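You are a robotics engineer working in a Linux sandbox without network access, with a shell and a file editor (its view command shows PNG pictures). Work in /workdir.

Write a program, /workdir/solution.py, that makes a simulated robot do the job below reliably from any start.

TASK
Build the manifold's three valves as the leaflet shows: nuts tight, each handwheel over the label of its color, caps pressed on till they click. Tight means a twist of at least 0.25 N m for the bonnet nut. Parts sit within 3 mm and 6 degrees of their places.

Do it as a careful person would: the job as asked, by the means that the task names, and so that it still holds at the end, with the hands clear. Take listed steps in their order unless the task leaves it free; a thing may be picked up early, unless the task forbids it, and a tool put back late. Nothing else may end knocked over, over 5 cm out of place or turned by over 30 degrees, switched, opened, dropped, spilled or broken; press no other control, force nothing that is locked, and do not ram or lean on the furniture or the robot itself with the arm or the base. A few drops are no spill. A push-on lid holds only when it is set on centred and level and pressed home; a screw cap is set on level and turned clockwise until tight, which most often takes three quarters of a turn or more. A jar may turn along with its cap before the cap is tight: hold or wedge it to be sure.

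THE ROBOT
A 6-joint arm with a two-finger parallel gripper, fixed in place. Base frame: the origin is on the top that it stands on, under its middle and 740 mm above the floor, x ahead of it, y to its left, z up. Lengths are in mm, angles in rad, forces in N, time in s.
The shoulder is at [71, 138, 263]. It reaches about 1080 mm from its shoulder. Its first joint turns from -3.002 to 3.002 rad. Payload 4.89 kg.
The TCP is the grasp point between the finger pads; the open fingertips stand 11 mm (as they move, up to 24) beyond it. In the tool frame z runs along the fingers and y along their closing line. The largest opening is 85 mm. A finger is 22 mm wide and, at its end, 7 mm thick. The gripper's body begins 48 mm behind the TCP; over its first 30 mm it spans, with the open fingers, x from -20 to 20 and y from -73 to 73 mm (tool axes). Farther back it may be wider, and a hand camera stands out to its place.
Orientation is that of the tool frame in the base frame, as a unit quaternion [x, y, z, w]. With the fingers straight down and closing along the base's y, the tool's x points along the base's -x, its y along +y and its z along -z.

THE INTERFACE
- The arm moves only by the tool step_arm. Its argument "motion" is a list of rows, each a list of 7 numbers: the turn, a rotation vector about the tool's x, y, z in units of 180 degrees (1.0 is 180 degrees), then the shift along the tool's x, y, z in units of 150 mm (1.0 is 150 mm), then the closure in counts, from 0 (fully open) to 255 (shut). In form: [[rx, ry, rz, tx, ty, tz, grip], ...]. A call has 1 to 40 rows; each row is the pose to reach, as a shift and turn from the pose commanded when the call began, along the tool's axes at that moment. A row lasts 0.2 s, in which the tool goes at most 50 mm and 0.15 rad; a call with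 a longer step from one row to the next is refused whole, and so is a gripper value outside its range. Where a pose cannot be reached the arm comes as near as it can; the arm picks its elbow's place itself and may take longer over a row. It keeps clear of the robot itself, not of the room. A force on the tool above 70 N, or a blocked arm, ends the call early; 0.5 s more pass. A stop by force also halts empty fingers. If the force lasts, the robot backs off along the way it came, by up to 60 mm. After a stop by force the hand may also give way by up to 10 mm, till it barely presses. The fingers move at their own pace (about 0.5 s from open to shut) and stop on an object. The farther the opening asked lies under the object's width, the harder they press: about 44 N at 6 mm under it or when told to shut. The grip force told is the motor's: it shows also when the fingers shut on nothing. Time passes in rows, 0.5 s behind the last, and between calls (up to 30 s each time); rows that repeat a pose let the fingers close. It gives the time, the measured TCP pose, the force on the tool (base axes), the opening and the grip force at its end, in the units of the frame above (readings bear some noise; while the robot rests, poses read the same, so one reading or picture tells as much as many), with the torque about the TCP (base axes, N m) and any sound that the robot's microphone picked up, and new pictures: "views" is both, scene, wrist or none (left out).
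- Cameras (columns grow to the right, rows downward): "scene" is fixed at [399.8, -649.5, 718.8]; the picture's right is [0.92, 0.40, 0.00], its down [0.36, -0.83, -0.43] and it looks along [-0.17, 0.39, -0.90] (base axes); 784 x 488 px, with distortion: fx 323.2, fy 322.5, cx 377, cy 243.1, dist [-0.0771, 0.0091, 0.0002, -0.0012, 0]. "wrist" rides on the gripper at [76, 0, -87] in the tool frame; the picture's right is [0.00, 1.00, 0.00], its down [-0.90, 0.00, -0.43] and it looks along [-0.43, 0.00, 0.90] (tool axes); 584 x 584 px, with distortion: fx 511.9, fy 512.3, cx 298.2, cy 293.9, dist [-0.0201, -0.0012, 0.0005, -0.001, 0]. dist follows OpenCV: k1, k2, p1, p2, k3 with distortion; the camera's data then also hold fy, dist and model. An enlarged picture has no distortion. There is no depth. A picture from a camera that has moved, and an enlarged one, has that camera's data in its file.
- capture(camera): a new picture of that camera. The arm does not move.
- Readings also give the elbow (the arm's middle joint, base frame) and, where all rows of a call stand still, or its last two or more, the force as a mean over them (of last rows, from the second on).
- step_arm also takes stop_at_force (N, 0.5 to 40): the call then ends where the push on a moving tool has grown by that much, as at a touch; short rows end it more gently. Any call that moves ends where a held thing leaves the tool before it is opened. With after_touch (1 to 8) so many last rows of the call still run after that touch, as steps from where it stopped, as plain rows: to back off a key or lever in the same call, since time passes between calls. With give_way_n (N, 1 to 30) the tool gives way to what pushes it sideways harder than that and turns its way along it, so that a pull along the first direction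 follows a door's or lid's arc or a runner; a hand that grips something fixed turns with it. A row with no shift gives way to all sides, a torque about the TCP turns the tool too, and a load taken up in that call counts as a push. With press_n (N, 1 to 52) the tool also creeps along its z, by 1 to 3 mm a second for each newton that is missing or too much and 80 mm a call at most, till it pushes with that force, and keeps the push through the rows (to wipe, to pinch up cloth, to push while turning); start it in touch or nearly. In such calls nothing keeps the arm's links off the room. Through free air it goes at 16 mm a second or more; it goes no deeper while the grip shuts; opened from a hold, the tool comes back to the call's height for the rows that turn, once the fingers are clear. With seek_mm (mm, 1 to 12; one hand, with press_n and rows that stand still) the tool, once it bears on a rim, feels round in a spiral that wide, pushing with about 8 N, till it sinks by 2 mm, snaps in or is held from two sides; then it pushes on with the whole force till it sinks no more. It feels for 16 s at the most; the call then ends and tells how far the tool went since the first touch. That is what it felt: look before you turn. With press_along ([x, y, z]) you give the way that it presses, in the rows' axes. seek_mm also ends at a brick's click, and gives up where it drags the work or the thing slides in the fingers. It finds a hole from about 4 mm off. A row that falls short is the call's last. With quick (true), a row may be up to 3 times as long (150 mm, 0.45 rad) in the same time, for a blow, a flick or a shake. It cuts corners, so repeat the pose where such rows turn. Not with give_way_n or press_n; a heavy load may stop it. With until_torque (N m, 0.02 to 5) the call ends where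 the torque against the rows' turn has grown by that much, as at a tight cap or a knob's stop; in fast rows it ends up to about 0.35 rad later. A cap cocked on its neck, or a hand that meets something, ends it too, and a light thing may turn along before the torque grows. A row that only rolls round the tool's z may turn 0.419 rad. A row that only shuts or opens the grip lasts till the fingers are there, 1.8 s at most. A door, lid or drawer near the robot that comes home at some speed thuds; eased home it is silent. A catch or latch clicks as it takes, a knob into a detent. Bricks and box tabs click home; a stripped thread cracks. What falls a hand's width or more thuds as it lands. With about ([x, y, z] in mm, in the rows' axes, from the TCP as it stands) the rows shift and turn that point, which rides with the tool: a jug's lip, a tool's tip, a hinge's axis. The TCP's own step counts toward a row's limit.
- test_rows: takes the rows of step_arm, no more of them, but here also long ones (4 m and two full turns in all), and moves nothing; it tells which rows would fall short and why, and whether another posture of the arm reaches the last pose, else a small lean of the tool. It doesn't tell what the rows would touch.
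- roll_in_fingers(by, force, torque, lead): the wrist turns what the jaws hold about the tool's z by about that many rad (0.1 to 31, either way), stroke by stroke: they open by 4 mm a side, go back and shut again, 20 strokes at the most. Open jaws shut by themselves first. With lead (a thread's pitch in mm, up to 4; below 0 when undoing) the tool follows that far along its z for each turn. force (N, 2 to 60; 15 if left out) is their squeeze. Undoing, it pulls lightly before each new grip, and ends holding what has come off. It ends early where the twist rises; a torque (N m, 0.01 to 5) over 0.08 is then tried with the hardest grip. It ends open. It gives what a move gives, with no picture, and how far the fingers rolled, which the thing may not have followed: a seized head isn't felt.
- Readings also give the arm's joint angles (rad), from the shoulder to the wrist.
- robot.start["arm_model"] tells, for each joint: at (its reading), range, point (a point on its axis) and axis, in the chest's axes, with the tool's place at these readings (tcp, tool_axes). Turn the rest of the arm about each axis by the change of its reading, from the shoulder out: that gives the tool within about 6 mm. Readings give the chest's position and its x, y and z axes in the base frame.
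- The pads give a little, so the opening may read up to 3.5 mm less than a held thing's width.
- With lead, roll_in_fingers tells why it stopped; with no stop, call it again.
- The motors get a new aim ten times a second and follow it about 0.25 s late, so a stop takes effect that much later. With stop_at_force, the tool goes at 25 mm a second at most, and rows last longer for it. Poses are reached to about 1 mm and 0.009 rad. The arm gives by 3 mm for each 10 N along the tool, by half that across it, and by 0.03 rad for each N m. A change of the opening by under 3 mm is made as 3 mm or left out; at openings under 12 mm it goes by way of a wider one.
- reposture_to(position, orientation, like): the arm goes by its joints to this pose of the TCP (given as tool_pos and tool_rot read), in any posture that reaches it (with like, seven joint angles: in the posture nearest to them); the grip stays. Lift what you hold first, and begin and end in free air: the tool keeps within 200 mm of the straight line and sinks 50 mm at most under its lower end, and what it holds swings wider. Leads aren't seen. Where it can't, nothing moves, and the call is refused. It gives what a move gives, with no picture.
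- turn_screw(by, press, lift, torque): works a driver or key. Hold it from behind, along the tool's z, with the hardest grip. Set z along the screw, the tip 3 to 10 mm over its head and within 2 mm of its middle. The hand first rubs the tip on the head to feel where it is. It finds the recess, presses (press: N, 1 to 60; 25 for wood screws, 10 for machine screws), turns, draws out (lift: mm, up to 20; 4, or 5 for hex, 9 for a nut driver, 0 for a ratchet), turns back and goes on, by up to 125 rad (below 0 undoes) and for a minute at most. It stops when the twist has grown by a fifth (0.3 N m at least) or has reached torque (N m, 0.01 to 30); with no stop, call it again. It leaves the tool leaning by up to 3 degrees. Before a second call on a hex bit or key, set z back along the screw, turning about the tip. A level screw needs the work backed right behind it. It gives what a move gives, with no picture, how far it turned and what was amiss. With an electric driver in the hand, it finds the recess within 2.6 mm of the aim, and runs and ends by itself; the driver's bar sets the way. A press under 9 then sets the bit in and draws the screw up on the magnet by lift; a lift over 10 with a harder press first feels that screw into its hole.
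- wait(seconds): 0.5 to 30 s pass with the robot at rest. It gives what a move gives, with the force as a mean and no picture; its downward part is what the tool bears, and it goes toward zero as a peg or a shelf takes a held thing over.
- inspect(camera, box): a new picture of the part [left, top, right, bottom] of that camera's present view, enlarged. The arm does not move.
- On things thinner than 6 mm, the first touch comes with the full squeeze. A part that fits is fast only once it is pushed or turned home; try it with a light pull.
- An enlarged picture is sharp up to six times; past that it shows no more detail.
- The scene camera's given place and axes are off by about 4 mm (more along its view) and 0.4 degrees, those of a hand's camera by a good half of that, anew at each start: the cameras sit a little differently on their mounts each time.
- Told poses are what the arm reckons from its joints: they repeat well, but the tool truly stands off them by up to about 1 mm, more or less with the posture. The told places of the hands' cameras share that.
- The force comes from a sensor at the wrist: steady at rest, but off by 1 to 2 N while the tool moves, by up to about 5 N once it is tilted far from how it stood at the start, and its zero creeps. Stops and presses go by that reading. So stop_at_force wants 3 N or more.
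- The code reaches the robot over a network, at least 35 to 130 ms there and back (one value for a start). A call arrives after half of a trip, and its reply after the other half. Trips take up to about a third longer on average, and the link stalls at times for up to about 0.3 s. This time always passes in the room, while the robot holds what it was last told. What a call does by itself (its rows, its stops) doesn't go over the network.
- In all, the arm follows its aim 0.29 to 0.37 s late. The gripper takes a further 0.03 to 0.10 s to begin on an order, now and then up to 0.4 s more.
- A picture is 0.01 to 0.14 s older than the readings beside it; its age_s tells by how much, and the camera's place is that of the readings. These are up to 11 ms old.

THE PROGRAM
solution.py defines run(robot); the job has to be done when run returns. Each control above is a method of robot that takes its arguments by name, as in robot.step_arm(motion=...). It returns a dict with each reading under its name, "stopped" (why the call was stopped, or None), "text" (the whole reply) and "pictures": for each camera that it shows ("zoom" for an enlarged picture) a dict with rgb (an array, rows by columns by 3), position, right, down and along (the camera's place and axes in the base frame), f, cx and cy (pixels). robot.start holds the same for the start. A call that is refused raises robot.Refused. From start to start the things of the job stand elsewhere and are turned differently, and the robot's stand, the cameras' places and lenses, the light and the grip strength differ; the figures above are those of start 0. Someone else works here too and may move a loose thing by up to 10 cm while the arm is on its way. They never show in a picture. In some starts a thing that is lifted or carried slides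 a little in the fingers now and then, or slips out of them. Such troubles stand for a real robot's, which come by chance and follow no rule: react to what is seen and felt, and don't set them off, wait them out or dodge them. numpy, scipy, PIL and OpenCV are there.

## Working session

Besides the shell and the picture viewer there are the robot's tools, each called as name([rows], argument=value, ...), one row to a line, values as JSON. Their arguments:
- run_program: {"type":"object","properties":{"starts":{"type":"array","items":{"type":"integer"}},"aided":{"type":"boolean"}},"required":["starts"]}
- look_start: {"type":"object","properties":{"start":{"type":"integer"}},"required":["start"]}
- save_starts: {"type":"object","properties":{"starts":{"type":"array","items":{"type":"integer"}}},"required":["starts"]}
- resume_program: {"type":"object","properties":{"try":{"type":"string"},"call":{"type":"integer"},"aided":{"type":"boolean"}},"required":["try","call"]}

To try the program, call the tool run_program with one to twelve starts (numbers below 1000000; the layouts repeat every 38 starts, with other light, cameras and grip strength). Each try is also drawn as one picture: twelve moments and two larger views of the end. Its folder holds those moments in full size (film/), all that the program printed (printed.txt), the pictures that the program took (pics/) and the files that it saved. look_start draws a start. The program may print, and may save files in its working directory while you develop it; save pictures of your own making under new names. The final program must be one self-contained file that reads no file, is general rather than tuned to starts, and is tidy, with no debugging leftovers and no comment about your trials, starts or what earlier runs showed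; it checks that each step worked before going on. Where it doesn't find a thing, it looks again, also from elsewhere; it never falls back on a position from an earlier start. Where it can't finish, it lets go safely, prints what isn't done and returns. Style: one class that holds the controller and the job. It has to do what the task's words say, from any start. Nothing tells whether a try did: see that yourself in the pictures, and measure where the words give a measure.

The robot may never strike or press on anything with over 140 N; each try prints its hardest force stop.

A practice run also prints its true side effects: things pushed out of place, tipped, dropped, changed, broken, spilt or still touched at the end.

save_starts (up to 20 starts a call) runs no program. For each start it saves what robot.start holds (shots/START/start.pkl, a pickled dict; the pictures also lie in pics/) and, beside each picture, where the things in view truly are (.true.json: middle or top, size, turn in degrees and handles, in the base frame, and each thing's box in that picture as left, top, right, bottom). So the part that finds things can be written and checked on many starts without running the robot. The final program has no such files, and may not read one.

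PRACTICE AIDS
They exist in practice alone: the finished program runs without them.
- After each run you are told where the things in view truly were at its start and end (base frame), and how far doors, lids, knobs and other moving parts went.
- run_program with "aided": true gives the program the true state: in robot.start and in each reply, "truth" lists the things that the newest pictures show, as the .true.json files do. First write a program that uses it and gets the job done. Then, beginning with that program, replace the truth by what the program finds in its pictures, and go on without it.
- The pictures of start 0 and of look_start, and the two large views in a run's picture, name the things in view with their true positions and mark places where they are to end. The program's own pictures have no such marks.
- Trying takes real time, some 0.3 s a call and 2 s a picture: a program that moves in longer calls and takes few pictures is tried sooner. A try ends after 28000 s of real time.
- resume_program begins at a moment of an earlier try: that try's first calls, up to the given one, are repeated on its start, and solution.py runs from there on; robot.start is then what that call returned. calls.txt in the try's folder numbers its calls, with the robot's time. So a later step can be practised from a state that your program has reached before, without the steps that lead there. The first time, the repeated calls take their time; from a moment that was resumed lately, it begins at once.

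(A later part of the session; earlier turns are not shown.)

View /tmp/s.png

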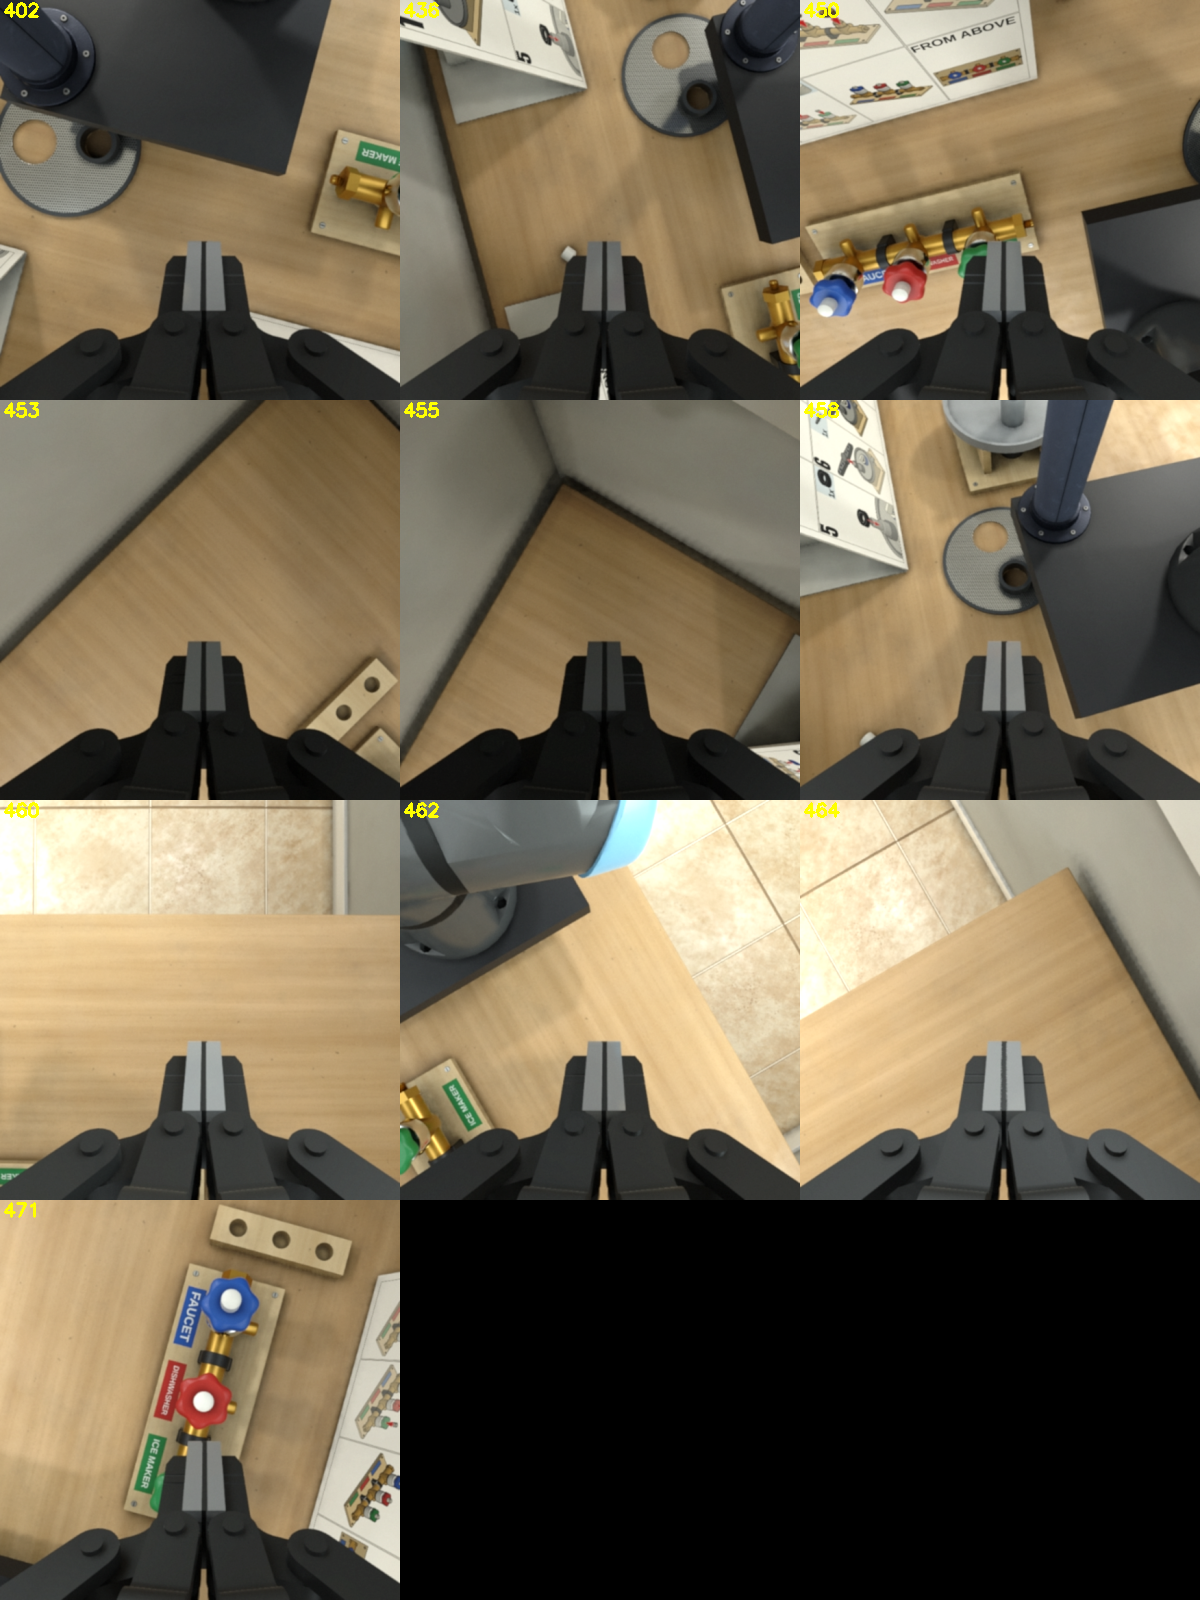

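```bash
cd /workdir; ls; cat src/a_head* ; wc -l src/*
```

```text
base.py
cal.py
e1.py
ed.py
fin.py
final.py
final_v1.py
fit.pkl
lay.pkl
lay.py
lay2.py
lg.sh
lib.py
m.sh
m1.py
meas.py
mk.py
off.py
ov.py
pics
probe.py
pv.py
runs
sh.py
sheet.py
shots
solution.py
src
src_v1
src_v2
src_v3
src_v4
src_v5
src_v6
src_v7
src_v8
start0
summ.py
t1.py
t10.py
t11.py
t12.py
t13.py
t14.py
t15.py
t16.py
t17.py
t18.py
t19.py
t2.py
t20.py
t21.py
t22.py
t23.py
t24.py
t25.py
t26.py
t27.py
t3.py
t4.py
t5.py
t6.py
t7.py
t8.py
t9.py
"""Builds the manifold's three valves in the leaflet's order: cartridges, nuts, covers, handwheels, caps.

The hand's camera finds the manifold, what stands round it and the loose parts. Each part is measured in a close
picture, gripped, looked at again in the fingers, set on its valve, made fast, and checked by touch. A part that has
moved, slid or fallen is looked for afresh and, if need be, stood upright first.

Lengths are in mm, angles in rad, forces in N. A pose is a 4 x 4 matrix in the base frame.
"""
from itertools import islice, permutations, product
from types import SimpleNamespace as Record

import cv2
import numpy as np
from scipy.ndimage import minimum_filter1d
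from scipy.optimize import least_squares
from scipy.spatial.transform import Rotation

UP = np.array([0.0, 0.0, 1.0])
COLOURS = ("red", "green", "blue")

# The manifold, in its own frame: origin on the bench under the middle neck, x along the pipe.
PITCH = 95.0
NECK_TOP = 84.0
NECK_RINGS = (11.25, 13.6)
LABEL_Y, LABEL_Z = -44.0, 14.0

# The parts, in the leaflet's order. Heights on a part count from its foot.
#   profile, soft   its section as (radius, height) corners, and which of them show no sharp rim
#   lobes           how far its six lobes stand out
#   rests           the tilts, in degrees, at which it lies still
#   tips            let go at up to this tilt, it settles upright
#   width, band     what the pads close on, and between which heights
#   hold            the fingertips stay over this height on it
#   entry, on, seat height of its foot where it first meets the valve, where it stays by itself, and at home
#   push            the most that it is pushed with while in the fingers
#   span            the opening for touching its top
SHAPES = {
    "cartridge": Record(
        profile=[(0, 0), (9, 0), (10.2, 1.7), (10.1, 4.1), (10, 6), (9.8, 18.4), (12.9, 18.4), (12.9, 22), (8, 22.1),
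                 (8, 39.1), (7, 40.1), (4.4, 39.9), (4.5, 56), (3, 56), (3, 63.1), (2, 64.1), (0, 64)],
        soft=(1, 9, 12, 13), lobes=0.0, rests=(0, 86, 104), tips=0.06, width=16.0, band=(22, 40), hold=23.0,
        entry=84.0, on=76.0, seat=66.0, push=40, span=0.0),
    "nut": Record(
        profile=[(15.3, 0.3), (18.8, 0), (19.2, 0.5), (19.2, 15.5), (18.5, 16), (8.65, 16), (8.45, 12.3), (15.3, 12)],
        soft=(2, 3, 7), lobes=0.0, rests=(0, 90, 180), tips=0.5, width=39.0, band=(0, 16), hold=2.5,
        entry=130.0, on=85.0, seat=76.0, push=10, span=22.0),
    "cover": Record(
        profile=[(21.3, 0), (23.8, -0.2), (23.9, 18.8), (22.6, 20.3), (8.65, 21.85), (8.6, 18), (21.3, 18)],
        soft=(2, 6), lobes=0.0, rests=(0, 90, 180), tips=0.5, width=48.0, band=(0, 19), hold=2.5,
        entry=130.0, on=79.0, seat=74.0, push=10, span=22.0),
    "wheel": Record(
        profile=[(5.5, 0), (22.3, 0.4), (25.2, 3.1), (25.2, 12.35), (20.3, 15.8), (4.7, 15.5), (4.7, 1.7)],
        soft=(), lobes=2.0, rests=(0, 90, 180), tips=0.5, width=52.5, band=(0, 16), hold=2.5,
        entry=130.0, on=116.0, seat=106.0, push=14, span=22.0),
    "cap": Record(
        profile=[(4.05, 0), (9.05, 0.2), (9, 13.1), (6.5, 15.6), (0, 16), (0, 8), (3.2, 8), (3.2, 0.8)],
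        soft=(3,), lobes=0.0, rests=(0, 90, 180), tips=0.25, width=18.0, band=(0, 13), hold=3.5,
        entry=130.0, on=126.0, seat=122.0, push=14, span=0.0),
}
for _shape in SHAPES.values():
    _shape.profile = np.array(_shape.profile, float)
    _shape.radius, _shape.height = _shape.profile.max(0) + (_shape.lobes, 0)

# A cartridge that lies with its body in a corner can still be taken out by its foot.
SPARE_GRIPS = {"cartridge": [Record(width=23.0, band=(0, 18), hold=-20.0)]}
NUT_TORQUE = 0.45  # N m
GIVE = 0.42  # how far the arm's aim lies past the tool for each newton that it presses with
TONES = {"brass": ("nut", "cartridge"), "grey": ("cover", "cap"), **{colour: ("wheel",) for colour in COLOURS}}

# A leaflet is a folded card: half its width and depth, and its ridge as (back from its middle, height).
CARD, RIDGE = (211.0, 96.0), (52.0, 267.0)
HOLDER, HOLDER_HOLES = (23.0, 86.0, 9.0), (-56.0, 0.0, 56.0)  # the cartridge holder's half sizes, and its holes
PLAN = np.arange(-900.0, 901.0, 3.0)  # the cells of a plan of the bench

# Points round the manifold to look at, and further ones for when something is missing.
LOOKS = ((260, -150), (320, 190), (0, 130), (-320, 170), (-300, -130), (-20, -140))
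MORE_LOOKS = ((-130, 20), (130, 20), (-460, 10), (-470, 270), (400, 50), (-160, -290), (120, -290), (-430, -290))

# Views of the necks as (neck under the hand, height, roll), and further ones for when those don't suffice.
NECK_VIEWS = (
    [(1, 210, -1.55), (1, 210, 1.55), (1, 120, 1.55), (1, 120, -1.55),
     (0, 120, -1.55), (0, 120, 1.55), (2, 120, 1.55), (2, 120, -1.55)],
    list(product(range(3), [150], (-2.3, 0.0, 2.3))),
)

LEANS = np.radians(np.arange(-48, 67, 6))  # the hand's lean over the bench; below 0 the camera is underneath

# Ways back from a grasp: (along the fingers, upward, turn about the vertical, turn about the closing line).
WAYS_BACK = [(75, 0, 0, 0), (40, 40, 0, 0), (0, 65, 0, 0), (40, 0, 0, 0), (20, 22, 0, 0), (0, 35, 0, 0)]

# How far the fingertips stand beyond the TCP, by opening.
TIP_REACH = ([0, 16, 32, 42, 52, 65, 85], [24.0, 23.9, 23.1, 22.0, 20.4, 17.4, 10.6])
METRIC = np.array([500.0, 1.0, 1.0, 260.0, 260.0, 100.0])  # mm moved per unit of each number of a posture
MAST = np.array([-81.0, -178.0])  # the post on the robot's own mounting plate


class ValveBuilder:
    """The controller and the job."""

    def __init__(self, robot):
        self.robot = robot
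        self.reading = robot.start
        self.opening = 85.0
        self.measure_arm(robot.start["arm_model"], robot.start["chest position"])
        self.mount = np.linalg.inv(self.pose) @ self.told_place(robot.start["pictures"]["wrist"])
        self.camera = self.mount
        self.wood = {}
        self.frame = None
        self.valves = []
        self.parts = []
        self.floors, self.furniture, self.limits = [], [], []
        self.mast = self.column(MAST, 26, 1000)
        self.held = None
        self.misses = []  # (where, with which tool axes) a part could not be taken
        self.heard = ""  # the sounds since a part was last brought to a valve
        self.random = np.random.default_rng(0)

    # ------------------------------------------------------------------ geometry

    @staticmethod
    def make_pose(position, axes=np.eye(3)):
        pose = np.zeros(np.broadcast_shapes(np.shape(position)[:-1], np.shape(axes)[:-2]) + (4, 4))
        pose[..., :3, :3], pose[..., :3, 3], pose[..., 3, 3] = axes, position, 1.0
        return pose

    @staticmethod
    def turn(axis, angle):
        return Rotation.from_euler(axis, angle).as_matrix()

    @staticmethod
    def apply(pose, points):
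        return np.asarray(points, float) @ pose[:3, :3].T + pose[:3, 3]

    @staticmethod
    def shifted(pose, shift):
        pose = pose.copy()
        pose[..., :3, 3] += shift
        return pose

    def tool_axes(self, yaw, lean=0.0):
        """Fingers down with the camera toward yaw; a positive lean points them to the camera's side."""
        return self.turn("z", yaw) @ np.diag([1.0, -1.0, -1.0]) @ self.turn("y", lean)

    def on_manifold(self, x, y, z=0.0):
        return self.apply(self.frame, np.stack(np.broadcast_arrays(x, y, z), -1))

    def in_manifold_frame(self, points):
        return self.apply(np.linalg.inv(self.frame), points)
   148 src/a_head.py
   362 src/b_arm.py
   182 src/c_cam.py
   133 src/d_fit.py
    23 src/dev.py
    36 src/dev_aided.py
   216 src/e_parts.py
   130 src/e_room.py
   128 src/e_watch.py
   452 src/f_job.py
     7 src/r_aided.py
     5 src/r_collect.py
     4 src/r_fin.py
    30 src/r_flip.py
    24 src/r_probe.py
     7 src/r_un.py
    12 src/r_x.py
  1899 total
```

```bash
cd /workdir; cat src/e_watch*; cat src/e_room*
```

```text
    # ------------------------------------------------------------------ keeping track of the loose parts

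    def floor_at(self, point):
        under = [block for block in self.floors if self.distance(np.r_[point[:2], 1.0], block) < 0]
        return max([2 * block.half[2] for block in under] + [0.0])

    def hides(self, shot, blocks, points):
        """Whether any of the points is outside the picture, or behind the hand or one of the blocks."""
        return np.any(self.lookup(shot, self.covered(shot, blocks).astype(np.float32), points) != 0)

    def still_there(self, shot, part):
        """False if the picture has a clear view of the part's place and doesn't show it there."""
        body = self.apply(part.pose, self.circle(0.8 * SHAPES[part.kind].radius, 0.7 * SHAPES[part.kind].height, 8))
        ahead = (self.middle(part) - shot.pose[:3, 3]) @ shot.pose[:3, 2] > 50
        if not ahead or self.hides(shot, self.solids([part]), body):
            return True
        return self.part_matcher(shot, part, part.pose, 1.0)(part.pose[None], parts=True)[1][0] > 0.2

    def candidates(self, shot):
        """(tone, point) for each patch of a part's colour that nothing known accounts for, the largest first."""
        known = self.covered(shot, self.solids() + [self.by_manifold((0, LABEL_Y, LABEL_Z), (PITCH + 42, 14, 0))])
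        found = []
        for tone in TONES:
            mask = (cv2.GaussianBlur(self.tones(shot)[tone], (0, 0), 1.5) > 0.35) & ~known
            mask = cv2.morphologyEx(mask.astype(np.uint8), cv2.MORPH_CLOSE, np.ones((7, 7)))
            count, _, boxes, centres = cv2.connectedComponentsWithStats(mask)
            points = self.at_height(shot, centres[1:], 14.0) if count > 1 else ()
            for (*_, width, height, area), point in zip(boxes[1:], points):
                scale = np.linalg.norm(point - shot.pose[:3, 3]) / shot.lens[0, 0]
                sized = area * scale ** 2 > 80 and 7 < min(width, height) * scale and max(width, height) * scale < 110
                on_bench = (self.in_manifold_frame(point)[1] > -390
                            and all(self.distance(point, block) > 8 for block in self.limits))
                if sized and on_bench and scale < 1.7:
                    found.append((-area * scale ** 2, tone, point))
        return [(tone, point) for _, tone, point in sorted(found, key=lambda item: item[0])]

    def identify(self, tone, point):
        """The part that a close picture shows at that point, or None."""
        shot, floor = self.close_up(point, 50), self.floor_at(point)
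        parts = [Record(kind=kind, colour=tone if tone in COLOURS else None) for kind in TONES[tone]]
        fits = [self.locate(shot, part, self.project(shot, point), floor, 0) for part in parts]
        if not any(self.convincing(fit, 0.55) for fit in fits):
            fits = [self.examine(shot, part, self.project(shot, point), floor) for part in parts]
        part, fit = max(zip(parts, fits), key=lambda pair: pair[1].evidence)
        self.note("identify", part.kind, fit.pose[:3, 3], fit.pose[2, 2], np.array([fit.edge, fit.face, fit.spill, fit.evidence]))
        part.pose = fit.pose
        return part if self.convincing(fit) else None

    def forget(self, *parts):
        self.parts = [part for part in self.parts if not any(part is other for other in parts)]

    def overlap(self, part, other):
        """Whether two records lie so close that they must stand for one and the same thing."""
        apart = np.linalg.norm(self.middle(other) - self.middle(part))
        return (apart < 0.7 * (SHAPES[other.kind].radius + SHAPES[part.kind].radius)
                or self.distance(self.middle(other), self.outline(part)[0]) < 0)

    def notice(self, shot):
        """Brings the list of loose parts up to date with the present view."""
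        self.forget(*[part for part in self.parts if not self.still_there(shot, part)])
        found = []
        for tone, point in self.candidates(shot)[:14]:
            if any(self.hides(shot, self.outline(part), point) for part in found):
                continue
            part = self.identify(tone, point)
            if part is None:
                continue
            found.append(part)
            twins = [other for other in self.parts if self.overlap(part, other)]
            if twins and (twins[0].kind, twins[0].colour) == (part.kind, part.colour):
                twins[0].pose = self.axis_turned(twins[0].pose, part.pose)
            else:
                self.forget(*twins)
                self.parts.append(part)

    def survey(self, points, enough=lambda: False):
        """Looks for loose parts at one point after another, until there are enough."""
        for x, y in points:
            shot = None if enough() else self.look_at(self.on_manifold(x, y))
            if shot is not None:
                self.notice(shot)

    def pinpoint(self, part):
        """Checks what is round the part and measures it in a close picture; says whether it is there."""
        self.notice(self.view())
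        if not any(part is other for other in self.parts):
            return False
        point = self.middle(part)
        shot = self.close_up(point, SHAPES[part.kind].height / 2 + SHAPES[part.kind].radius + 8)
        fit = self.examine(shot, part, self.project(shot, point), self.floor_at(point))
        self.keep("hover", shot, part, fit.pose, part.pose)
        if self.convincing(fit):
            part.pose = self.axis_turned(part.pose, fit.pose)
        return self.convincing(fit)

    def look_for(self, part):
        """Looks afresh at the place where the part was."""
        shot = self.look_at(np.r_[self.middle(part)[:2], 0.0], 420.0)
        self.forget(part)
        if shot is not None:
            self.notice(shot)

    def look_after_drop(self):
        """Lets a part that has left the fingers come to rest, and looks for it under the hand."""
        part, self.held = self.held, None
        print(f"A {part.kind} fell out of the fingers.")
        part.pose = self.make_pose([*(self.pose @ part.in_hand)[:2, 3], 0.0])
        self.reading = self.robot.wait(seconds=2)
        self.look_for(part)

    def measure_hold(self):
        """Looks how the part sits in the fingers now; says whether it was seen there."""
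        part, shape = self.held, SHAPES[self.held.kind]
        middle = self.apply(self.pose @ part.in_hand, [0, 0, shape.height / 2])
        shot = self.close_up(middle, shape.height / 2 + shape.radius + 10)
        expected = shot.tool @ part.in_hand
        still, slid = self.fit_hold(shot, part)
        small = (np.linalg.norm((still.pose - expected)[:3, 3]) < 1.4 and slid.pose[:3, 2] @ expected[:3, 2] > 0.997
                 and np.linalg.norm((slid.pose - expected)[:3, 3]) < 4.5)
        fit = still if small or slid.evidence < still.evidence + 0.06 else slid
        self.note("SLID" if fit is slid else "still")
        self.keep("hold", shot, part, fit.pose, expected)
        if fit.edge > 0.3:
            if fit is slid:
                print(f"A {part.kind} slid in the fingers.")
            part.in_hand = np.linalg.inv(shot.tool) @ self.axis_turned(expected, fit.pose)
        return max(still.edge, slid.edge) > 0.2

    # ------------------------------------------------------------------ the room

    def look_round(self, points):
        """Pictures of the bench, taken from high up while the room behind the manifold is still unknown."""
        self.limits = [self.by_manifold((0, 560, 145), (1500, 500, 145)),
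                       self.by_manifold((0, 860, 700), (1500, 500, 700)),
                       self.by_manifold((0, 0, 75), (1500, 1500, 75))]
        shots = [self.look_at(self.on_manifold(x, y)) for x, y in points]
        return [shot for shot in shots if shot is not None]

    def fingers(self, shot):
        """An image that is 1 where the picture shows the fingers."""
        if shot.fingers is None:
            shot.fingers = np.zeros(shot.rgb.shape[:2], np.float32)
            tip, half = self.tip_reach(shot.opening), shot.opening / 2
            pad = [(11.5, half + y, tip - z) for y, z in ((0, -0.5), (7.5, -0.5), (22, 30), (22, 45), (0, 45))]
            links = [(19, half + y, tip - 42) for y in (-2, 26)] + [(19, y, -62) for y in (0, 56 + half / 3)]
            for outline, side in product((pad, links), (-1, 1)):
                corners = np.vstack([np.array(outline) * (face, side, 1) for face in (-1, 1)])
                pixels = self.project(shot, self.apply(shot.tool, corners)).astype(np.int32)
                cv2.fillConvexPoly(shot.fingers, cv2.convexHull(pixels), 1.0)
        return shot.fingers

    def covered(self, shot, blocks):
        """Where the picture shows the hand or one of the blocks."""
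        mask = cv2.dilate(self.fingers(shot).astype(np.uint8), np.ones((15, 15)))
        for block in blocks:
            corners = self.grid(block.half, np.clip(block.half // 12, 2, 20).astype(int))
            points = self.apply(block.pose, (corners[:, None] + self.circle(block.rounding + 3, 0, 12)).reshape(-1, 3))
            points = points[(points - shot.pose[:3, 3]) @ shot.pose[:3, 2] > 15]
            if len(points):
                cv2.fillConvexPoly(mask, cv2.convexHull(self.project(shot, points).astype(np.int32)), 1)
        return mask > 0

    def plan_views(self, shots, image, height):
        """Each shot's image as it would look from straight above, in the manifold's frame; NaN where hidden."""
        points = self.on_manifold(*np.meshgrid(PLAN, PLAN), height)
        views = []
        for shot in shots:
            self.tones(shot)
            shot.pose = shot.tool @ self.camera
            values = np.where(self.covered(shot, self.solids(self.parts)), np.float32(np.nan), image(shot))
            views.append(self.lookup(shot, values, points))
        return np.array(views)

    def find_border(self, views, outline, allowed, limit):
        """The pose in the manifold's frame at which the views are most clearly higher inside the outline than outside.

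        The outline is [x, y, outward x, outward y] for each of its points. None if it shows at no allowed cell.
        """
        tried = np.argwhere(allowed)
        best = (0.28, None)
        for yaw in np.radians(np.arange(-8, 8.1, 1)) if len(tried) else ():
            point, out = (np.reshape(outline, (-1, 2, 2)) @ self.turn("z", yaw)[:2, :2].T).transpose(1, 0, 2)[..., ::-1]
            inner, outer = (np.clip(tried[:, None] + np.round((point + side * out) / 3).astype(int), 0, len(PLAN) - 1)
                            for side in (-1, 1))
            contrast = views[:, inner[..., 0], inner[..., 1]] - views[:, outer[..., 0], outer[..., 1]]
            scores = np.nan_to_num(np.clip(contrast, -limit, limit)).mean(2).sum(0) / limit
            ties = tried[scores > scores.max() - 0.02 * abs(scores.max())].mean(0)
            pose = self.make_pose([*(PLAN[0] + 3 * ties[::-1]), 0], self.turn("z", yaw))
            best = max(best, (scores.max(), pose), key=lambda item: item[0])
        return best[1]

    def map_room(self, shots):
        """Measures the leaflets, the walls and the other things on the bench; says whether a leaflet was found."""
        self.furniture, self.floors = [], [self.by_manifold((0, 0, LABEL_Z / 2), (161, 63.5, LABEL_Z / 2))]
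        grey = np.fmin.reduce(self.plan_views(shots, lambda shot: shot.cool - shot.warm, 0.0), keepdims=True)
        self.furniture = self.leaflets(grey)
        if not self.furniture:
            return False
        self.limits = [self.by_manifold((1100, 0, 80), (500, 300, 80))] + self.walls(grey)
        self.floors += self.holders(shots)
        self.furniture += self.clutter(shots)
        return True

    def leaflets(self, grey):
        """Both faces and the footprint of each folded card that stands behind the manifold."""
        x, y = np.meshgrid(PLAN, PLAN)
        wide, deep = CARD
        card = [(along, -deep, 0, -5) for along in np.linspace(10 - wide, wide - 10, 24)]
        card += [(side * wide, along, side * 5, 0) for side in (-1, 1) for along in np.linspace(8 - deep, deep - 8, 12)]
        behind, blocks = (y > 190) & (y < 340) & (x > -350), []
        for _ in range(3):
            pose = self.find_border(grey, card, behind, 0.15)
            if pose is None:
                break
            behind &= np.abs(x - pose[0, 3]) > 2 * wide
            pose = self.frame @ pose
            for foot in (-deep, deep):
                run, rise = RIDGE[0] - foot, RIDGE[1]
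                blocks.append(self.block(self.apply(pose, [0, foot + run / 2, rise / 2]),
                                         [wide + 2, np.hypot(run, rise) / 2, 4], 0,
                                         pose[:3, :3] @ self.turn("x", np.arctan2(rise, run))))
            blocks.append(self.block(pose[:3, 3], [wide, deep, 1], 0, pose[:3, :3]))
        return blocks

    def walls(self, grey):
        """Blocks beyond the bench's rear and left edges."""
        x, y = np.meshgrid(PLAN, PLAN)
        rear = self.find_border(grey, [(at, 0, 0, -8) for at in range(-600, 601, 15)], (x == 0) & (y > 320), 0.15)
        left = self.find_border(grey, [(0, at, 8, 0) for at in range(-300, 301, 15)], (y == 0) & (x < -470), 0.15)
        sides = ((rear, (0, 502, 500), (1500, 500, 500)), (rear, (0, 488, 830), (1500, 500, 500)),
                 (left, (-505, 0, 500), (500, 1500, 500)))
        return [self.block(self.apply(self.frame @ pose, centre), half, 0, (self.frame @ pose)[:3, :3])
                for pose, centre, half in sides if pose is not None]

    def holders(self, shots):
        """The cartridge holder, known by its row of dark holes, if it stands beside the manifold."""
        x, y = np.meshgrid(PLAN, PLAN)
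        dark = self.plan_views(shots, lambda shot: -shot.light, 2 * HOLDER[2])
        holes = [(*(11 * out[:2] + (0, at)), *(4 * out[:2])) for at in HOLDER_HOLES for out in self.circle(1, 0, 8)]
        pose = self.find_border(dark, holes, (np.abs(np.abs(x) - 260) < 80) & (np.abs(y) < 130), 0.4)
        if pose is None:
            return []
        pose = self.frame @ pose
        return [self.block(pose[:3, 3] + HOLDER[2] * UP, HOLDER, 0, pose[:3, :3])]

    def clutter(self, shots):
        """Columns over the things on the bench that are too large to be parts."""
        grey = np.fmin.reduce(self.plan_views(shots, lambda shot: shot.cool - shot.warm, 0.0))
        points = self.on_manifold(*np.meshgrid(PLAN, PLAN), 5.0)
        taken = (np.nan_to_num(grey) > 0.15) & np.all([self.distance(points, block) > 10 for block in self.limits], 0)
        taken = cv2.morphologyEx(taken.astype(np.uint8), cv2.MORPH_OPEN, np.ones((3, 3)))
        columns = []
        for contour in cv2.findContours(taken, cv2.RETR_EXTERNAL, cv2.CHAIN_APPROX_SIMPLE)[0]:
            centre, radius = cv2.minEnclosingCircle(PLAN[contour[:, 0]].astype(np.float32))
            if 55 < radius < 110 and 9 * cv2.contourArea(contour) > 1.4 * radius ** 2:
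                columns.append(self.column(self.on_manifold(*centre), radius + 2, 40))
        return columns
```

```bash
cd /workdir; cat src/f_job*
```

```text
    # ------------------------------------------------------------------ picking

    def backed(self, poses, ways):
        """The poses after the ways back from them; the turns are about the middle of the pads."""
        along, up, yaw, lean = ways.reshape(-1, 4).T
        poses = np.broadcast_to(poses, ways.shape[:-1] + (4, 4)).reshape(-1, 4, 4)
        axes = self.turn("z", yaw) @ poses[:, :3, :3] @ self.turn("y", lean)
        pads = poses[:, :3, 3] + (12 - along[:, None]) * poses[:, :3, 2] + up[:, None] * UP
        return self.make_pose(pads - 12 * axes[..., 2], axes).reshape(ways.shape[:-1] + (4, 4))

    def best_stations(self, poses, awkward, opening, ignore, ways, least=1.0, twisting=False):
        """Yields (posture, pose, station): the easiest of the poses, each with a free station a short way back from it.

        The hand keeps the least gap on that way. With twisting, ways on which it also turns are tried as well.
        """
        flipped = np.repeat([False, True], len(poses))
        poses = np.concatenate([poses, poses])
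        postures = self.posture(poses, flipped)
        gaps = self.clearance(postures, opening, ignore)
        moved = np.abs(postures[:, 5] - self.posture(self.pose)[5])
        span = np.hypot(postures[:, 1], postures[:, 2])
        cost = (np.tile(awkward, 2) + 30 * flipped + 25 * (flipped != self.flipped)
                + 3 * moved + 3 * np.abs(postures[:, 5])
                + np.clip(25 + span - self.longest, 0, None) + 0.6 * np.clip(200 - span, 0, None))
        best = [index for index in np.argsort(cost + self.tightness(gaps))[:300] if gaps[index] > least]
        if not best:
            return
        ways = np.repeat(np.array(ways, float)[:, None], 300 if twisting else len(best), 1)
        best = np.resize(best, ways.shape[1])
        poses, postures, flipped, cost, gaps = (values[best] for values in (poses, postures, flipped, cost, gaps))
        if twisting:
            twists = self.random.uniform([-30, 28, -0.2, -0.2], [35, 40, 0.2, 0.2], (40, len(best), 4))
            twists[..., 1] += twists[..., 0] * poses[:, 2, 2]
            ways = np.concatenate([ways, twists])
        stages = self.posture(np.array([self.backed(poses, share * ways) for share in (0.3, 0.6, 1)]), flipped)
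        stands, stations = stages[-1], self.backed(poses, ways)
        smooth = np.abs(stands[..., 5] - postures[:, 5]) < 1
        room = np.minimum(self.clearance(stages, opening, ignore).min(0), gaps) * smooth
        cost = cost + self.tightness(room) + 8 * np.minimum(np.arange(len(ways)), 6)[:, None]
        for _ in range(8):
            way, index = np.unravel_index(np.argmin(np.where(room > least, cost, np.inf)), cost.shape)
            if room[way, index] <= least:
                return
            yield stands[way, index], poses[index], stations[way, index]
            room[np.linalg.norm((stands - stands[way, index]) * METRIC, axis=-1) < 60] = 0

    @staticmethod
    def tightness(gaps):
        return 0.8 * np.clip(16 - gaps, 0, None) ** 2

    @staticmethod
    def rest_costs(kind, swing):
        """For a part swung that far in the fingers, how good each of LEANS is for setting it down.

        Upright is best. An overturned part gets there by way of its side.
        """
        tilt = np.abs(np.angle(np.exp(1j * (np.asarray(swing)[..., None] - LEANS))))
        cost = np.select([tilt <= SHAPES[kind].tips, np.abs(tilt - 1.53) < 0.06, tilt > np.pi - 0.2],
                         [80 * tilt, 150.0, 400.0], np.inf)
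        return cost + 30 * np.abs(LEANS) + 200 * np.clip(np.abs(LEANS - 0.15) - 0.85, 0, None), tilt

    def grasps(self, part, grip, tight):
        """Poses whose pads lie well on the part's sides, clear of what it rests on, and how awkward each is.

        For a tight corner there are more of them, also with only the pads' ends or edges on the part.
        """
        spin, swing = np.radians(list(product(range(0, 360, 5), range(-180, 180, 3 if tight else 6)))).T
        axes = part.pose[:3, :3] @ self.tool_axes(spin, swing)
        usable = (axes[:, 2, 2] < -np.cos(1.17)) & (np.abs(axes[:, 2, 1]) < 0.45)
        axes, swing = axes[usable], swing[usable]
        across, deep = np.array(list(product(np.arange(-10, 10.1, 1), np.arange(0, 16.1, 0.5)))).T
        sin, cos = np.sin(swing)[:, None], np.cos(swing)[:, None]
        middle, half = np.mean(grip.band), np.ptp(grip.band) / 2
        covered = sum((np.abs(across + along * sin) < 10.5) & (deep + along * cos > 0)
                      for along in np.linspace(-half, half, 15)) * half / 7.5

        def lowest_tip(up):
            x, y, z = np.split(up, 3, 1)
            return -across * x + deep * z - 11 * np.abs(x) - grip.width / 2 * np.abs(y)

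        centre = self.apply(part.pose, [0, 0, middle])
        over_floor = centre[2] - part.pose[2, 3] + self.depth(part.kind, part.pose[2, 2]) + lowest_tip(axes[:, 2])
        over_hold = middle + lowest_tip(np.c_[sin, 0 * sin, -cos]) - grip.hold
        sticks_out = np.clip(-over_hold, 0, None) * (5.0 if grip.band[0] else 0.7 * (cos > -0.3))
        merit = np.where(over_floor >= 2.4, covered - sticks_out - 0.15 * np.abs(across) - 0.02 * deep, -99)
        biases = [0] + tight * [-np.abs(across - 5), -np.abs(across + 5), across - 1.5 * deep, -across - 1.5 * deep]
        best = np.concatenate([(merit + bias * (merit > 3) - 99 * (merit < 3)).argmax(1) for bias in biases])
        row = np.arange(len(best)) % len(axes)
        axes, swing, merit = axes[row], swing[row], merit[row, best]
        on_pad = np.c_[across[best], 0 * best, self.tip_reach(grip.width) - deep[best]]
        poses = self.make_pose(centre - (axes @ on_pad[..., None])[..., 0], axes)
        lean = np.arccos(np.clip(-axes[:, 2, 2], -1, 1))
        eyes = poses[:, :3, 3] + axes @ (self.camera[:3, 3] - [0, 0, 75])
        hidden = np.clip(0.6 * SHAPES[part.kind].radius - self.sight_gap(eyes, self.middle(part), [part]), 0, 12)
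        awkward = (20 * (lean > 0.05) + 55 * lean + 150 * np.abs(axes[:, 2, 1]) + 8 * np.clip(7 - merit, 0, None)
                   + self.rest_costs(part.kind, swing)[0].min(1) + 6 * hidden + np.abs(across[best]))
        for tried in self.misses_at(part):
            awkward += 70 * ((axes * tried).sum((1, 2)) > 2.5)
        good = (merit > 1) & np.isfinite(awkward)
        return poses[good], awkward[good]

    def hover_over(self, part):
        """Goes to where the part can be seen and gripped; returns the grip, its pose and the station back from it."""
        grips = [SHAPES[part.kind]] + SPARE_GRIPS.get(part.kind, []) * int(part.pose[2, 2] < 0.7)
        for grip, tight in product(grips, (False, True)):
            self.opening = grip.width + (9 if tight else 15)
            for posture, grasp, station in self.best_stations(*self.grasps(part, grip, tight), self.opening, [part],
                                                              WAYS_BACK, 1.0 if tight else 3.0, tight):
                self.note("station", tight, grip.width, posture, np.degrees(np.arccos(min(1, -grasp[2, 2]))), (station - grasp)[:3, 3])
                if self.travel(posture, then=[grasp], views="wrist"):
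                    return Record(grip=grip, grasp=grasp, station=station)
        return None

    def holding(self):
        return self.held is not None and self.reading["width"] > 3.5

    def swing(self):
        """How far the held part's axis is turned away from the fingers, about their closing line."""
        return np.arctan2(self.held.in_hand[0, 2], -self.held.in_hand[2, 2])

    def misses_at(self, part):
        """The tool's axes in the failed attempts on the part where it lies now."""
        return [axes for point, axes in self.misses if np.linalg.norm(point - self.middle(part)) < 12]

    def pick(self, part):
        """Takes the part up if it lies as planned for; else its record is brought up to date for another go."""
        planned, middle, misses = part.pose, self.middle(part), len(self.misses_at(part))
        plan = self.hover_over(part) if misses < 4 else None
        if plan is None:
            self.note("NOWAY", part.kind, planned[:3, 3])
            self.misses += [(middle, np.zeros((3, 3)))] * 2
            if misses:
                self.rake(part)
            self.look_for(part)
            return
        if not self.pinpoint(part):
            self.note("MOVED", part.kind, planned[:3, 3])
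            self.misses.append((middle, plan.grasp[:3, :3]))
            self.look_for(part)
            return
        grasp, station = part.pose @ np.linalg.inv(planned) @ np.array([plan.grasp, plan.station])
        way = self.between(grasp, station, (0, 0.3, 0.6, 0.85))
        if (np.linalg.norm((grasp - plan.grasp)[:3, 3]) > 8 or planned[:3, 2] @ part.pose[:3, 2] < 0.98
                or self.clearance(self.posture(np.array(way)), self.opening, [part]).min() < -1):
            self.note("REPLAN", part.kind, planned[:3, 3], part.pose[:3, 3], part.pose[2, 2])
            self.misses.append((middle, np.zeros((3, 3))))
            return
        self.line(way[-1], rest=1)
        if self.line(grasp, step=5, stop_at_force=6):
            opening = self.opening
            self.jaws(0, rest=1)
            if abs(self.reading["width"] - plan.grip.width) < 6:
                self.held = part
                part.in_hand = np.linalg.inv(self.pose) @ part.pose
                part.in_hand[1, 3] -= self.apply(part.in_hand, [0, 0, np.mean(plan.grip.band)])[1]
            else:
                self.note("MISGRIP", self.reading["width"])
                self.jaws(opening)
        if self.held is None:
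            self.note("NOTHELD")
            self.misses.append((middle, grasp[:3, :3]))
        self.withdraw(station)

    def rake(self, part):
        """Drags a part that can't be gripped where it lies into the open, with the shut fingers on its top."""
        shape = SHAPES[part.kind]
        grasps = self.grasps(part, shape, False)[0]
        shifts = np.vstack([self.circle(length, 0, 12) for length in (45, 90)])
        tracks = shifts[:, None] * np.linspace(0.15, 1, 8)[:, None]
        free = np.min([self.distance(self.middle(part) + tracks, block).min(1) for block in self.obstacles([part])], 0)
        rooms = [self.clearance(self.posture(self.shifted(grasps, shift), False), shape.width + 15, [part]).max()
                 for shift in shifts]
        gains = np.minimum(rooms, 2 * (free - shape.radius) + 15) - 0.05 * np.linalg.norm(shifts, axis=1)
        rolling = np.abs(shifts @ np.cross(UP, part.pose[:3, 2])) / np.linalg.norm(shifts, axis=1)
        gains *= 1 - 0.9 * rolling
        yaw, lean, roll = self.random.uniform(0, [2 * np.pi, 1.1, 2 * np.pi], (4000, 3)).T
        axes = self.tool_axes(yaw, lean) @ self.turn("z", roll)
        tips = np.c_[np.clip(axes[:, 2, :2] / 0.2, -1, 1) * [-11, -7], np.full(len(axes), self.tip_reach(0))]
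        touches = self.make_pose([*self.middle(part)[:2], self.top_of(part)] - (axes @ tips[..., None])[..., 0], axes)
        self.opening = 0.0
        retreats = [(0, 50, 0, 0), (0, 25, 0, 0)]
        for posture, touch, _ in self.best_stations(touches, 60 * lean, 0.0, [part], retreats, 4.0):
            way = self.posture(self.make_pose(touch[:3, 3] + tracks, touch[:3, :3]), posture[4] > np.pi / 2)
            usable = np.where(self.clearance(way, 0.0, [part]).min(1) > 3, gains, 0.0)
            shift = shifts[usable.argmax()]
            self.note("rake", posture, shift, usable.max())
            if usable.max() > 0 and self.travel(posture, then=[touch, self.shifted(touch, shift)]):
                self.line(self.shifted(touch, -12 * UP), step=3, stop_at_force=4)
                self.nudge(-8 * GIVE * UP)
                self.nudge(shift, step=4, stop_at_force=15)
                self.withdraw(self.shifted(self.pose, 28 * UP))
                part.pose = self.shifted(part.pose, shift)
                return

    def let_go(self):
        part = self.held
        self.jaws(SHAPES[part.kind].width + 15)
        part.pose, self.held = self.pose @ part.in_hand, None

    def set_down(self):
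        """Sets the held part on a free spot of the bench, as nearly upright as its hold allows."""
        part, shape = self.held, SHAPES[self.held.kind]
        costs = self.rest_costs(part.kind, self.swing())[0]
        leans = np.flatnonzero(costs < costs.min() + 60)
        spots = self.free_spots()
        spot, lean, yaw = np.array(list(product(range(len(spots)), leans, range(0, 360, 15)))).T
        axes = self.tool_axes(np.radians(yaw), LEANS[lean])
        placed = self.make_pose([0, 0, 0], axes) @ part.in_hand
        tips = self.tip_reach(shape.width) * axes[:, 2, 2] - 11 * np.abs(axes[:, 2, 0])
        lowest = np.minimum(placed[:, 2, 3] - self.depth(part.kind, placed[:, 2, 2]), tips - 1)
        poses = self.make_pose(spots[spot] - np.c_[placed[:, :2, 3], lowest], axes)
        awkward = costs[lean] + 3 * spot
        for posture, pose, station in self.best_stations(poses, awkward, shape.width + 15, [part], [(0, 60, 0, 0)]):
            arrived = self.travel(posture, then=[pose])
            if not self.holding():
                return
            if arrived:
                swing = self.swing()
                self.measure_hold()
                if abs(self.swing() - swing) < max(0.07, shape.tips / 3):
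                    self.line(self.shifted(pose, 16 * UP), step=15)
                    self.line(self.shifted(pose, -8 * UP), step=3, stop_at_force=4)
                    self.let_go()
                    self.withdraw(station)
                    self.look_for(part)
                return

    def free_spots(self):
        """Points of the bench in front of the manifold with nothing near, the handiest first."""
        spots = self.on_manifold(*np.array(list(product(np.arange(-240, 241, 30), np.arange(-220, -119, 25)))).T)
        room = np.min([self.distance(spots + 8 * UP, block) for block in self.obstacles()], 0)
        reach = np.linalg.norm((spots - self.base)[:, :2], axis=1)
        cost = np.clip(90 - room, 0, None) + 0.3 * np.clip(np.abs(reach - 590) - 70, 0, None)
        return spots[np.argsort(cost)[:8]]

    # ------------------------------------------------------------------ fitting

    def held_foot(self):
        return (self.pose @ self.held.in_hand)[:3, 3]

    def fit_to_mount(self):
        """Whether the part sits in the fingers so that it can go onto a valve as it is."""
        shape, swing = SHAPES[self.held.kind], self.swing()
        tips = np.array([[x, 0, self.tip_reach(shape.width)] for x in (-11, 11)])
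        heights = self.apply(np.linalg.inv(self.held.in_hand), tips)[:, 2]
        return abs(swing) < 0.45 and shape.hold - 4 < heights.min() and heights.mean() < shape.band[1] - 2

    def carrying(self, valve, height, spin):
        """The tool's pose that has the held part upright on the valve's axis, its foot at that height."""
        return self.make_pose([*valve.neck[:2], height], self.turn("z", spin)) @ np.linalg.inv(self.held.in_hand)

    def spin(self):
        x_axis = (self.pose @ self.held.in_hand)[:3, 0]
        return np.arctan2(x_axis[1], x_axis[0])

    def carry_to(self, valve):
        """Brings the held part over the valve; says whether it is there."""
        shape = SHAPES[self.held.kind]
        poses = self.carrying(valve, shape.seat, np.radians(np.arange(0, 360, 10)))
        retreats = [(0, shape.entry + 24 - shape.seat, 0, 0)]
        for posture, pose, _ in self.best_stations(poses, np.zeros(len(poses)), shape.width + 15, [valve, self.held],
                                                   retreats):
            arrived = self.travel(posture, then=[pose])
            if arrived or not self.holding():
                return self.holding()
        return False

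    def press(self, force, seek=False):
        """Pushes straight down with that force, giving way sideways or feeling for the hole; then eases off."""
        options = {"seek_mm": 3} if seek else {"give_way_n": 1}
        self.send([self.pose] * 9, press_n=force, press_along=(-self.pose[2, :3]).tolist(), **options)
        load = self.reading["force"][2] - 2
        if load > 1:
            self.nudge(GIVE * load * UP, step=1.5)

    def set_on(self, valve, seek):
        """Lowers the held part onto the valve; says whether it is far enough on to be let go."""
        shape, spin = SHAPES[self.held.kind], self.spin()
        self.line(self.carrying(valve, shape.entry + 14, spin), step=10, rest=1)
        self.line(self.carrying(valve, shape.entry + 6, spin), rest=1)
        for push in range(3 if seek else 2):
            if not self.holding():
                return False
            if push == 0:
                self.line(self.carrying(valve, shape.seat + 1, spin), step=3, stop_at_force=5)
            else:
                self.press(shape.push, seek=push == 2)
                self.line(self.shifted(self.pose, (shape.seat - self.held_foot()[2]) * UP), step=3, stop_at_force=5)
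            self.note("lowered", self.held_foot() - valve.neck * [1, 1, 0])
            if self.held_foot()[2] < shape.on and self.holding():
                return True
        self.withdraw(self.shifted(self.pose, (shape.entry + 24 - self.held_foot()[2]) * UP))
        return False

    def over_valve(self, valve, height):
        """The upright pose on the valve's axis that is nearest to the present one."""
        across = self.pose[:3, 1]
        return self.make_pose([*valve.neck[:2], height], self.tool_axes(np.arctan2(across[0], -across[1])))

    def feel_top(self, valve, kind, force=0):
        """Touches the part's top with the fingertips, and presses if asked; returns how far it stands over its seat."""
        shape = SHAPES[kind]
        home = shape.seat + shape.height + self.tip_reach(shape.span)
        clear = max(home + 24, 176)
        self.withdraw(self.shifted(self.pose, (clear - self.pose[2, 3]) * UP))
        self.opening = shape.span
        self.line(self.over_valve(valve, clear), rest=3)
        self.line(self.over_valve(valve, clear - 4), rest=1)
        self.line(self.over_valve(valve, home - 5), step=4, stop_at_force=5)
        if force and self.pose[2, 3] > home + (-3 if kind == "cap" else 1):
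            self.press(force)
        height = self.pose[2, 3] - home
        self.note("height", kind, height)
        self.withdraw(self.over_valve(valve, clear))
        return height

    def screw_down(self, valve, foot):
        """Turns the nut until the twist asked for is reached; says whether it was."""
        self.opening = SHAPES["nut"].width + 15
        self.line(self.over_valve(valve, max(self.pose[2, 3], 110)), step=15, rest=3)
        self.line(self.over_valve(valve, foot + 3 + self.tip_reach(SHAPES["nut"].width)), step=5, stop_at_force=6)
        for _ in range(4):
            self.reading = self.robot.roll_in_fingers(by=28, force=20, torque=NUT_TORQUE, lead=1.6)
            self.opening = self.reading["width"]
            if "torque asked" in self.reading["text"]:
                return True
        return False

    def fasten(self, valve, kind):
        """Makes the part on the valve fast and checks it by touch; returns whether it is home, None if it is gone."""
        tight = kind != "nut"
        for force in (25, 38, 50, 50, 50, 50):
            height = self.feel_top(valve, kind, force * (kind != "nut"))
            if height < -2.4:
                return None
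            if tight and height < 1.8 and (kind != "cap" or "snap" in self.heard or "click" in self.heard):
                return True
            if kind == "nut":
                tight = self.screw_down(valve, SHAPES["nut"].seat + height)
        return False

    def fit(self, valve, tries):
        """Puts the held part on the valve; says whether it was let go there."""
        part = self.held
        if not self.carry_to(valve):
            return False
        if not (self.measure_hold() or tries > 2) or not self.fit_to_mount():
            return False
        self.heard = ""
        if not self.set_on(valve, seek=tries > 0):
            return False
        self.let_go()
        self.forget(part)
        return True

    # ------------------------------------------------------------------ the job

    def choose(self, kind, valve):
        """The handiest part for this step. Looks the bench over again, also from elsewhere, if none is known."""
        def fitting():
            return [part for part in self.parts
                    if part.kind == kind and part.colour in (None, valve.colour) and len(self.misses_at(part)) < 8]

        self.survey(LOOKS + MORE_LOOKS, fitting)
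        return min(fitting(), default=None,
                   key=lambda part: np.linalg.norm(part.pose[:3, 3] - valve.neck) + 400 * len(self.misses_at(part)))

    def build(self, kind, valve):
        """One step of the leaflet on one valve; says whether it is done."""
        tries = 0
        for _ in range(60):
            if self.held is not None and not self.holding():
                self.note("DROPPED", self.pose[:3, 3])
                self.look_after_drop()
            elif self.held is None:
                part = self.choose(kind, valve)
                if part is None:
                    return bool(self.fasten(valve, kind))
                self.note("pick", kind, part.pose[:3, 3], part.pose[2, 2])
                self.pick(part)
            elif not self.fit_to_mount() or tries % 3 == 2:
                self.note("SETDOWN", tries, self.swing())
                tries += tries % 3 == 2
                self.set_down()
            elif self.fit(valve, tries):
                home = self.fasten(valve, kind)
                if home is not None:
                    return home
                self.note("GONE")
            else:
                self.note("RETRY")
                tries += 1
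        return False

    def prepare(self):
        """Finds the manifold, what stands round it, and the loose parts."""
        self.find_manifold()
        shots = []
        for points in (LOOKS, MORE_LOOKS):
            shots += self.look_round(points)
            if self.map_room(shots):
                self.measure_necks()
                if self.map_room(shots):
                    self.survey(LOOKS)
                    self.note("parts", len(self.parts), *[part.kind for part in self.parts])
                    return
        raise RuntimeError("the leaflet was not found, so the room behind the manifold is unknown")

    def assemble(self):
        """The leaflet's steps in their order. A valve on which a step fails gets no later parts."""
        self.prepare()
        for step, (kind, shape) in enumerate(SHAPES.items()):
            for valve in self.valves:
                if len(valve.done) == step:
                    if self.build(kind, valve):
                        valve.done.append(kind)
                    valve.outline.append((shape.radius, shape.seat + shape.height))
                    self.empty_hand()

    def empty_hand(self):
        """Sets down what is still held: on a free spot, or else on whatever is straight below."""
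        for _ in range(3):
            if self.holding():
                self.set_down()
        if self.holding():
            above = self.pose
            self.nudge(-above[2, 3] * UP, step=5, stop_at_force=4)
            self.let_go()
            self.withdraw(above)
        self.held = None

    def stand_clear(self):
        """Ends with the hand empty and high over the work."""
        self.empty_hand()
        if self.frame is not None:
            self.look_at(self.frame[:3, 3], 450.0)

    def report(self):
        if not self.valves:
            print("Not done: all three valves")
        for valve in self.valves:
            if len(valve.done) < len(SHAPES):
                print(f"Not done on the {valve.colour} valve:", ", ".join(list(SHAPES)[len(valve.done):]))

    def run(self):
        for stage in (self.assemble, self.stand_clear):
            try:
                stage()
            except Exception as trouble:
                print("Stopped:", repr(trouble))
        self.report()
```

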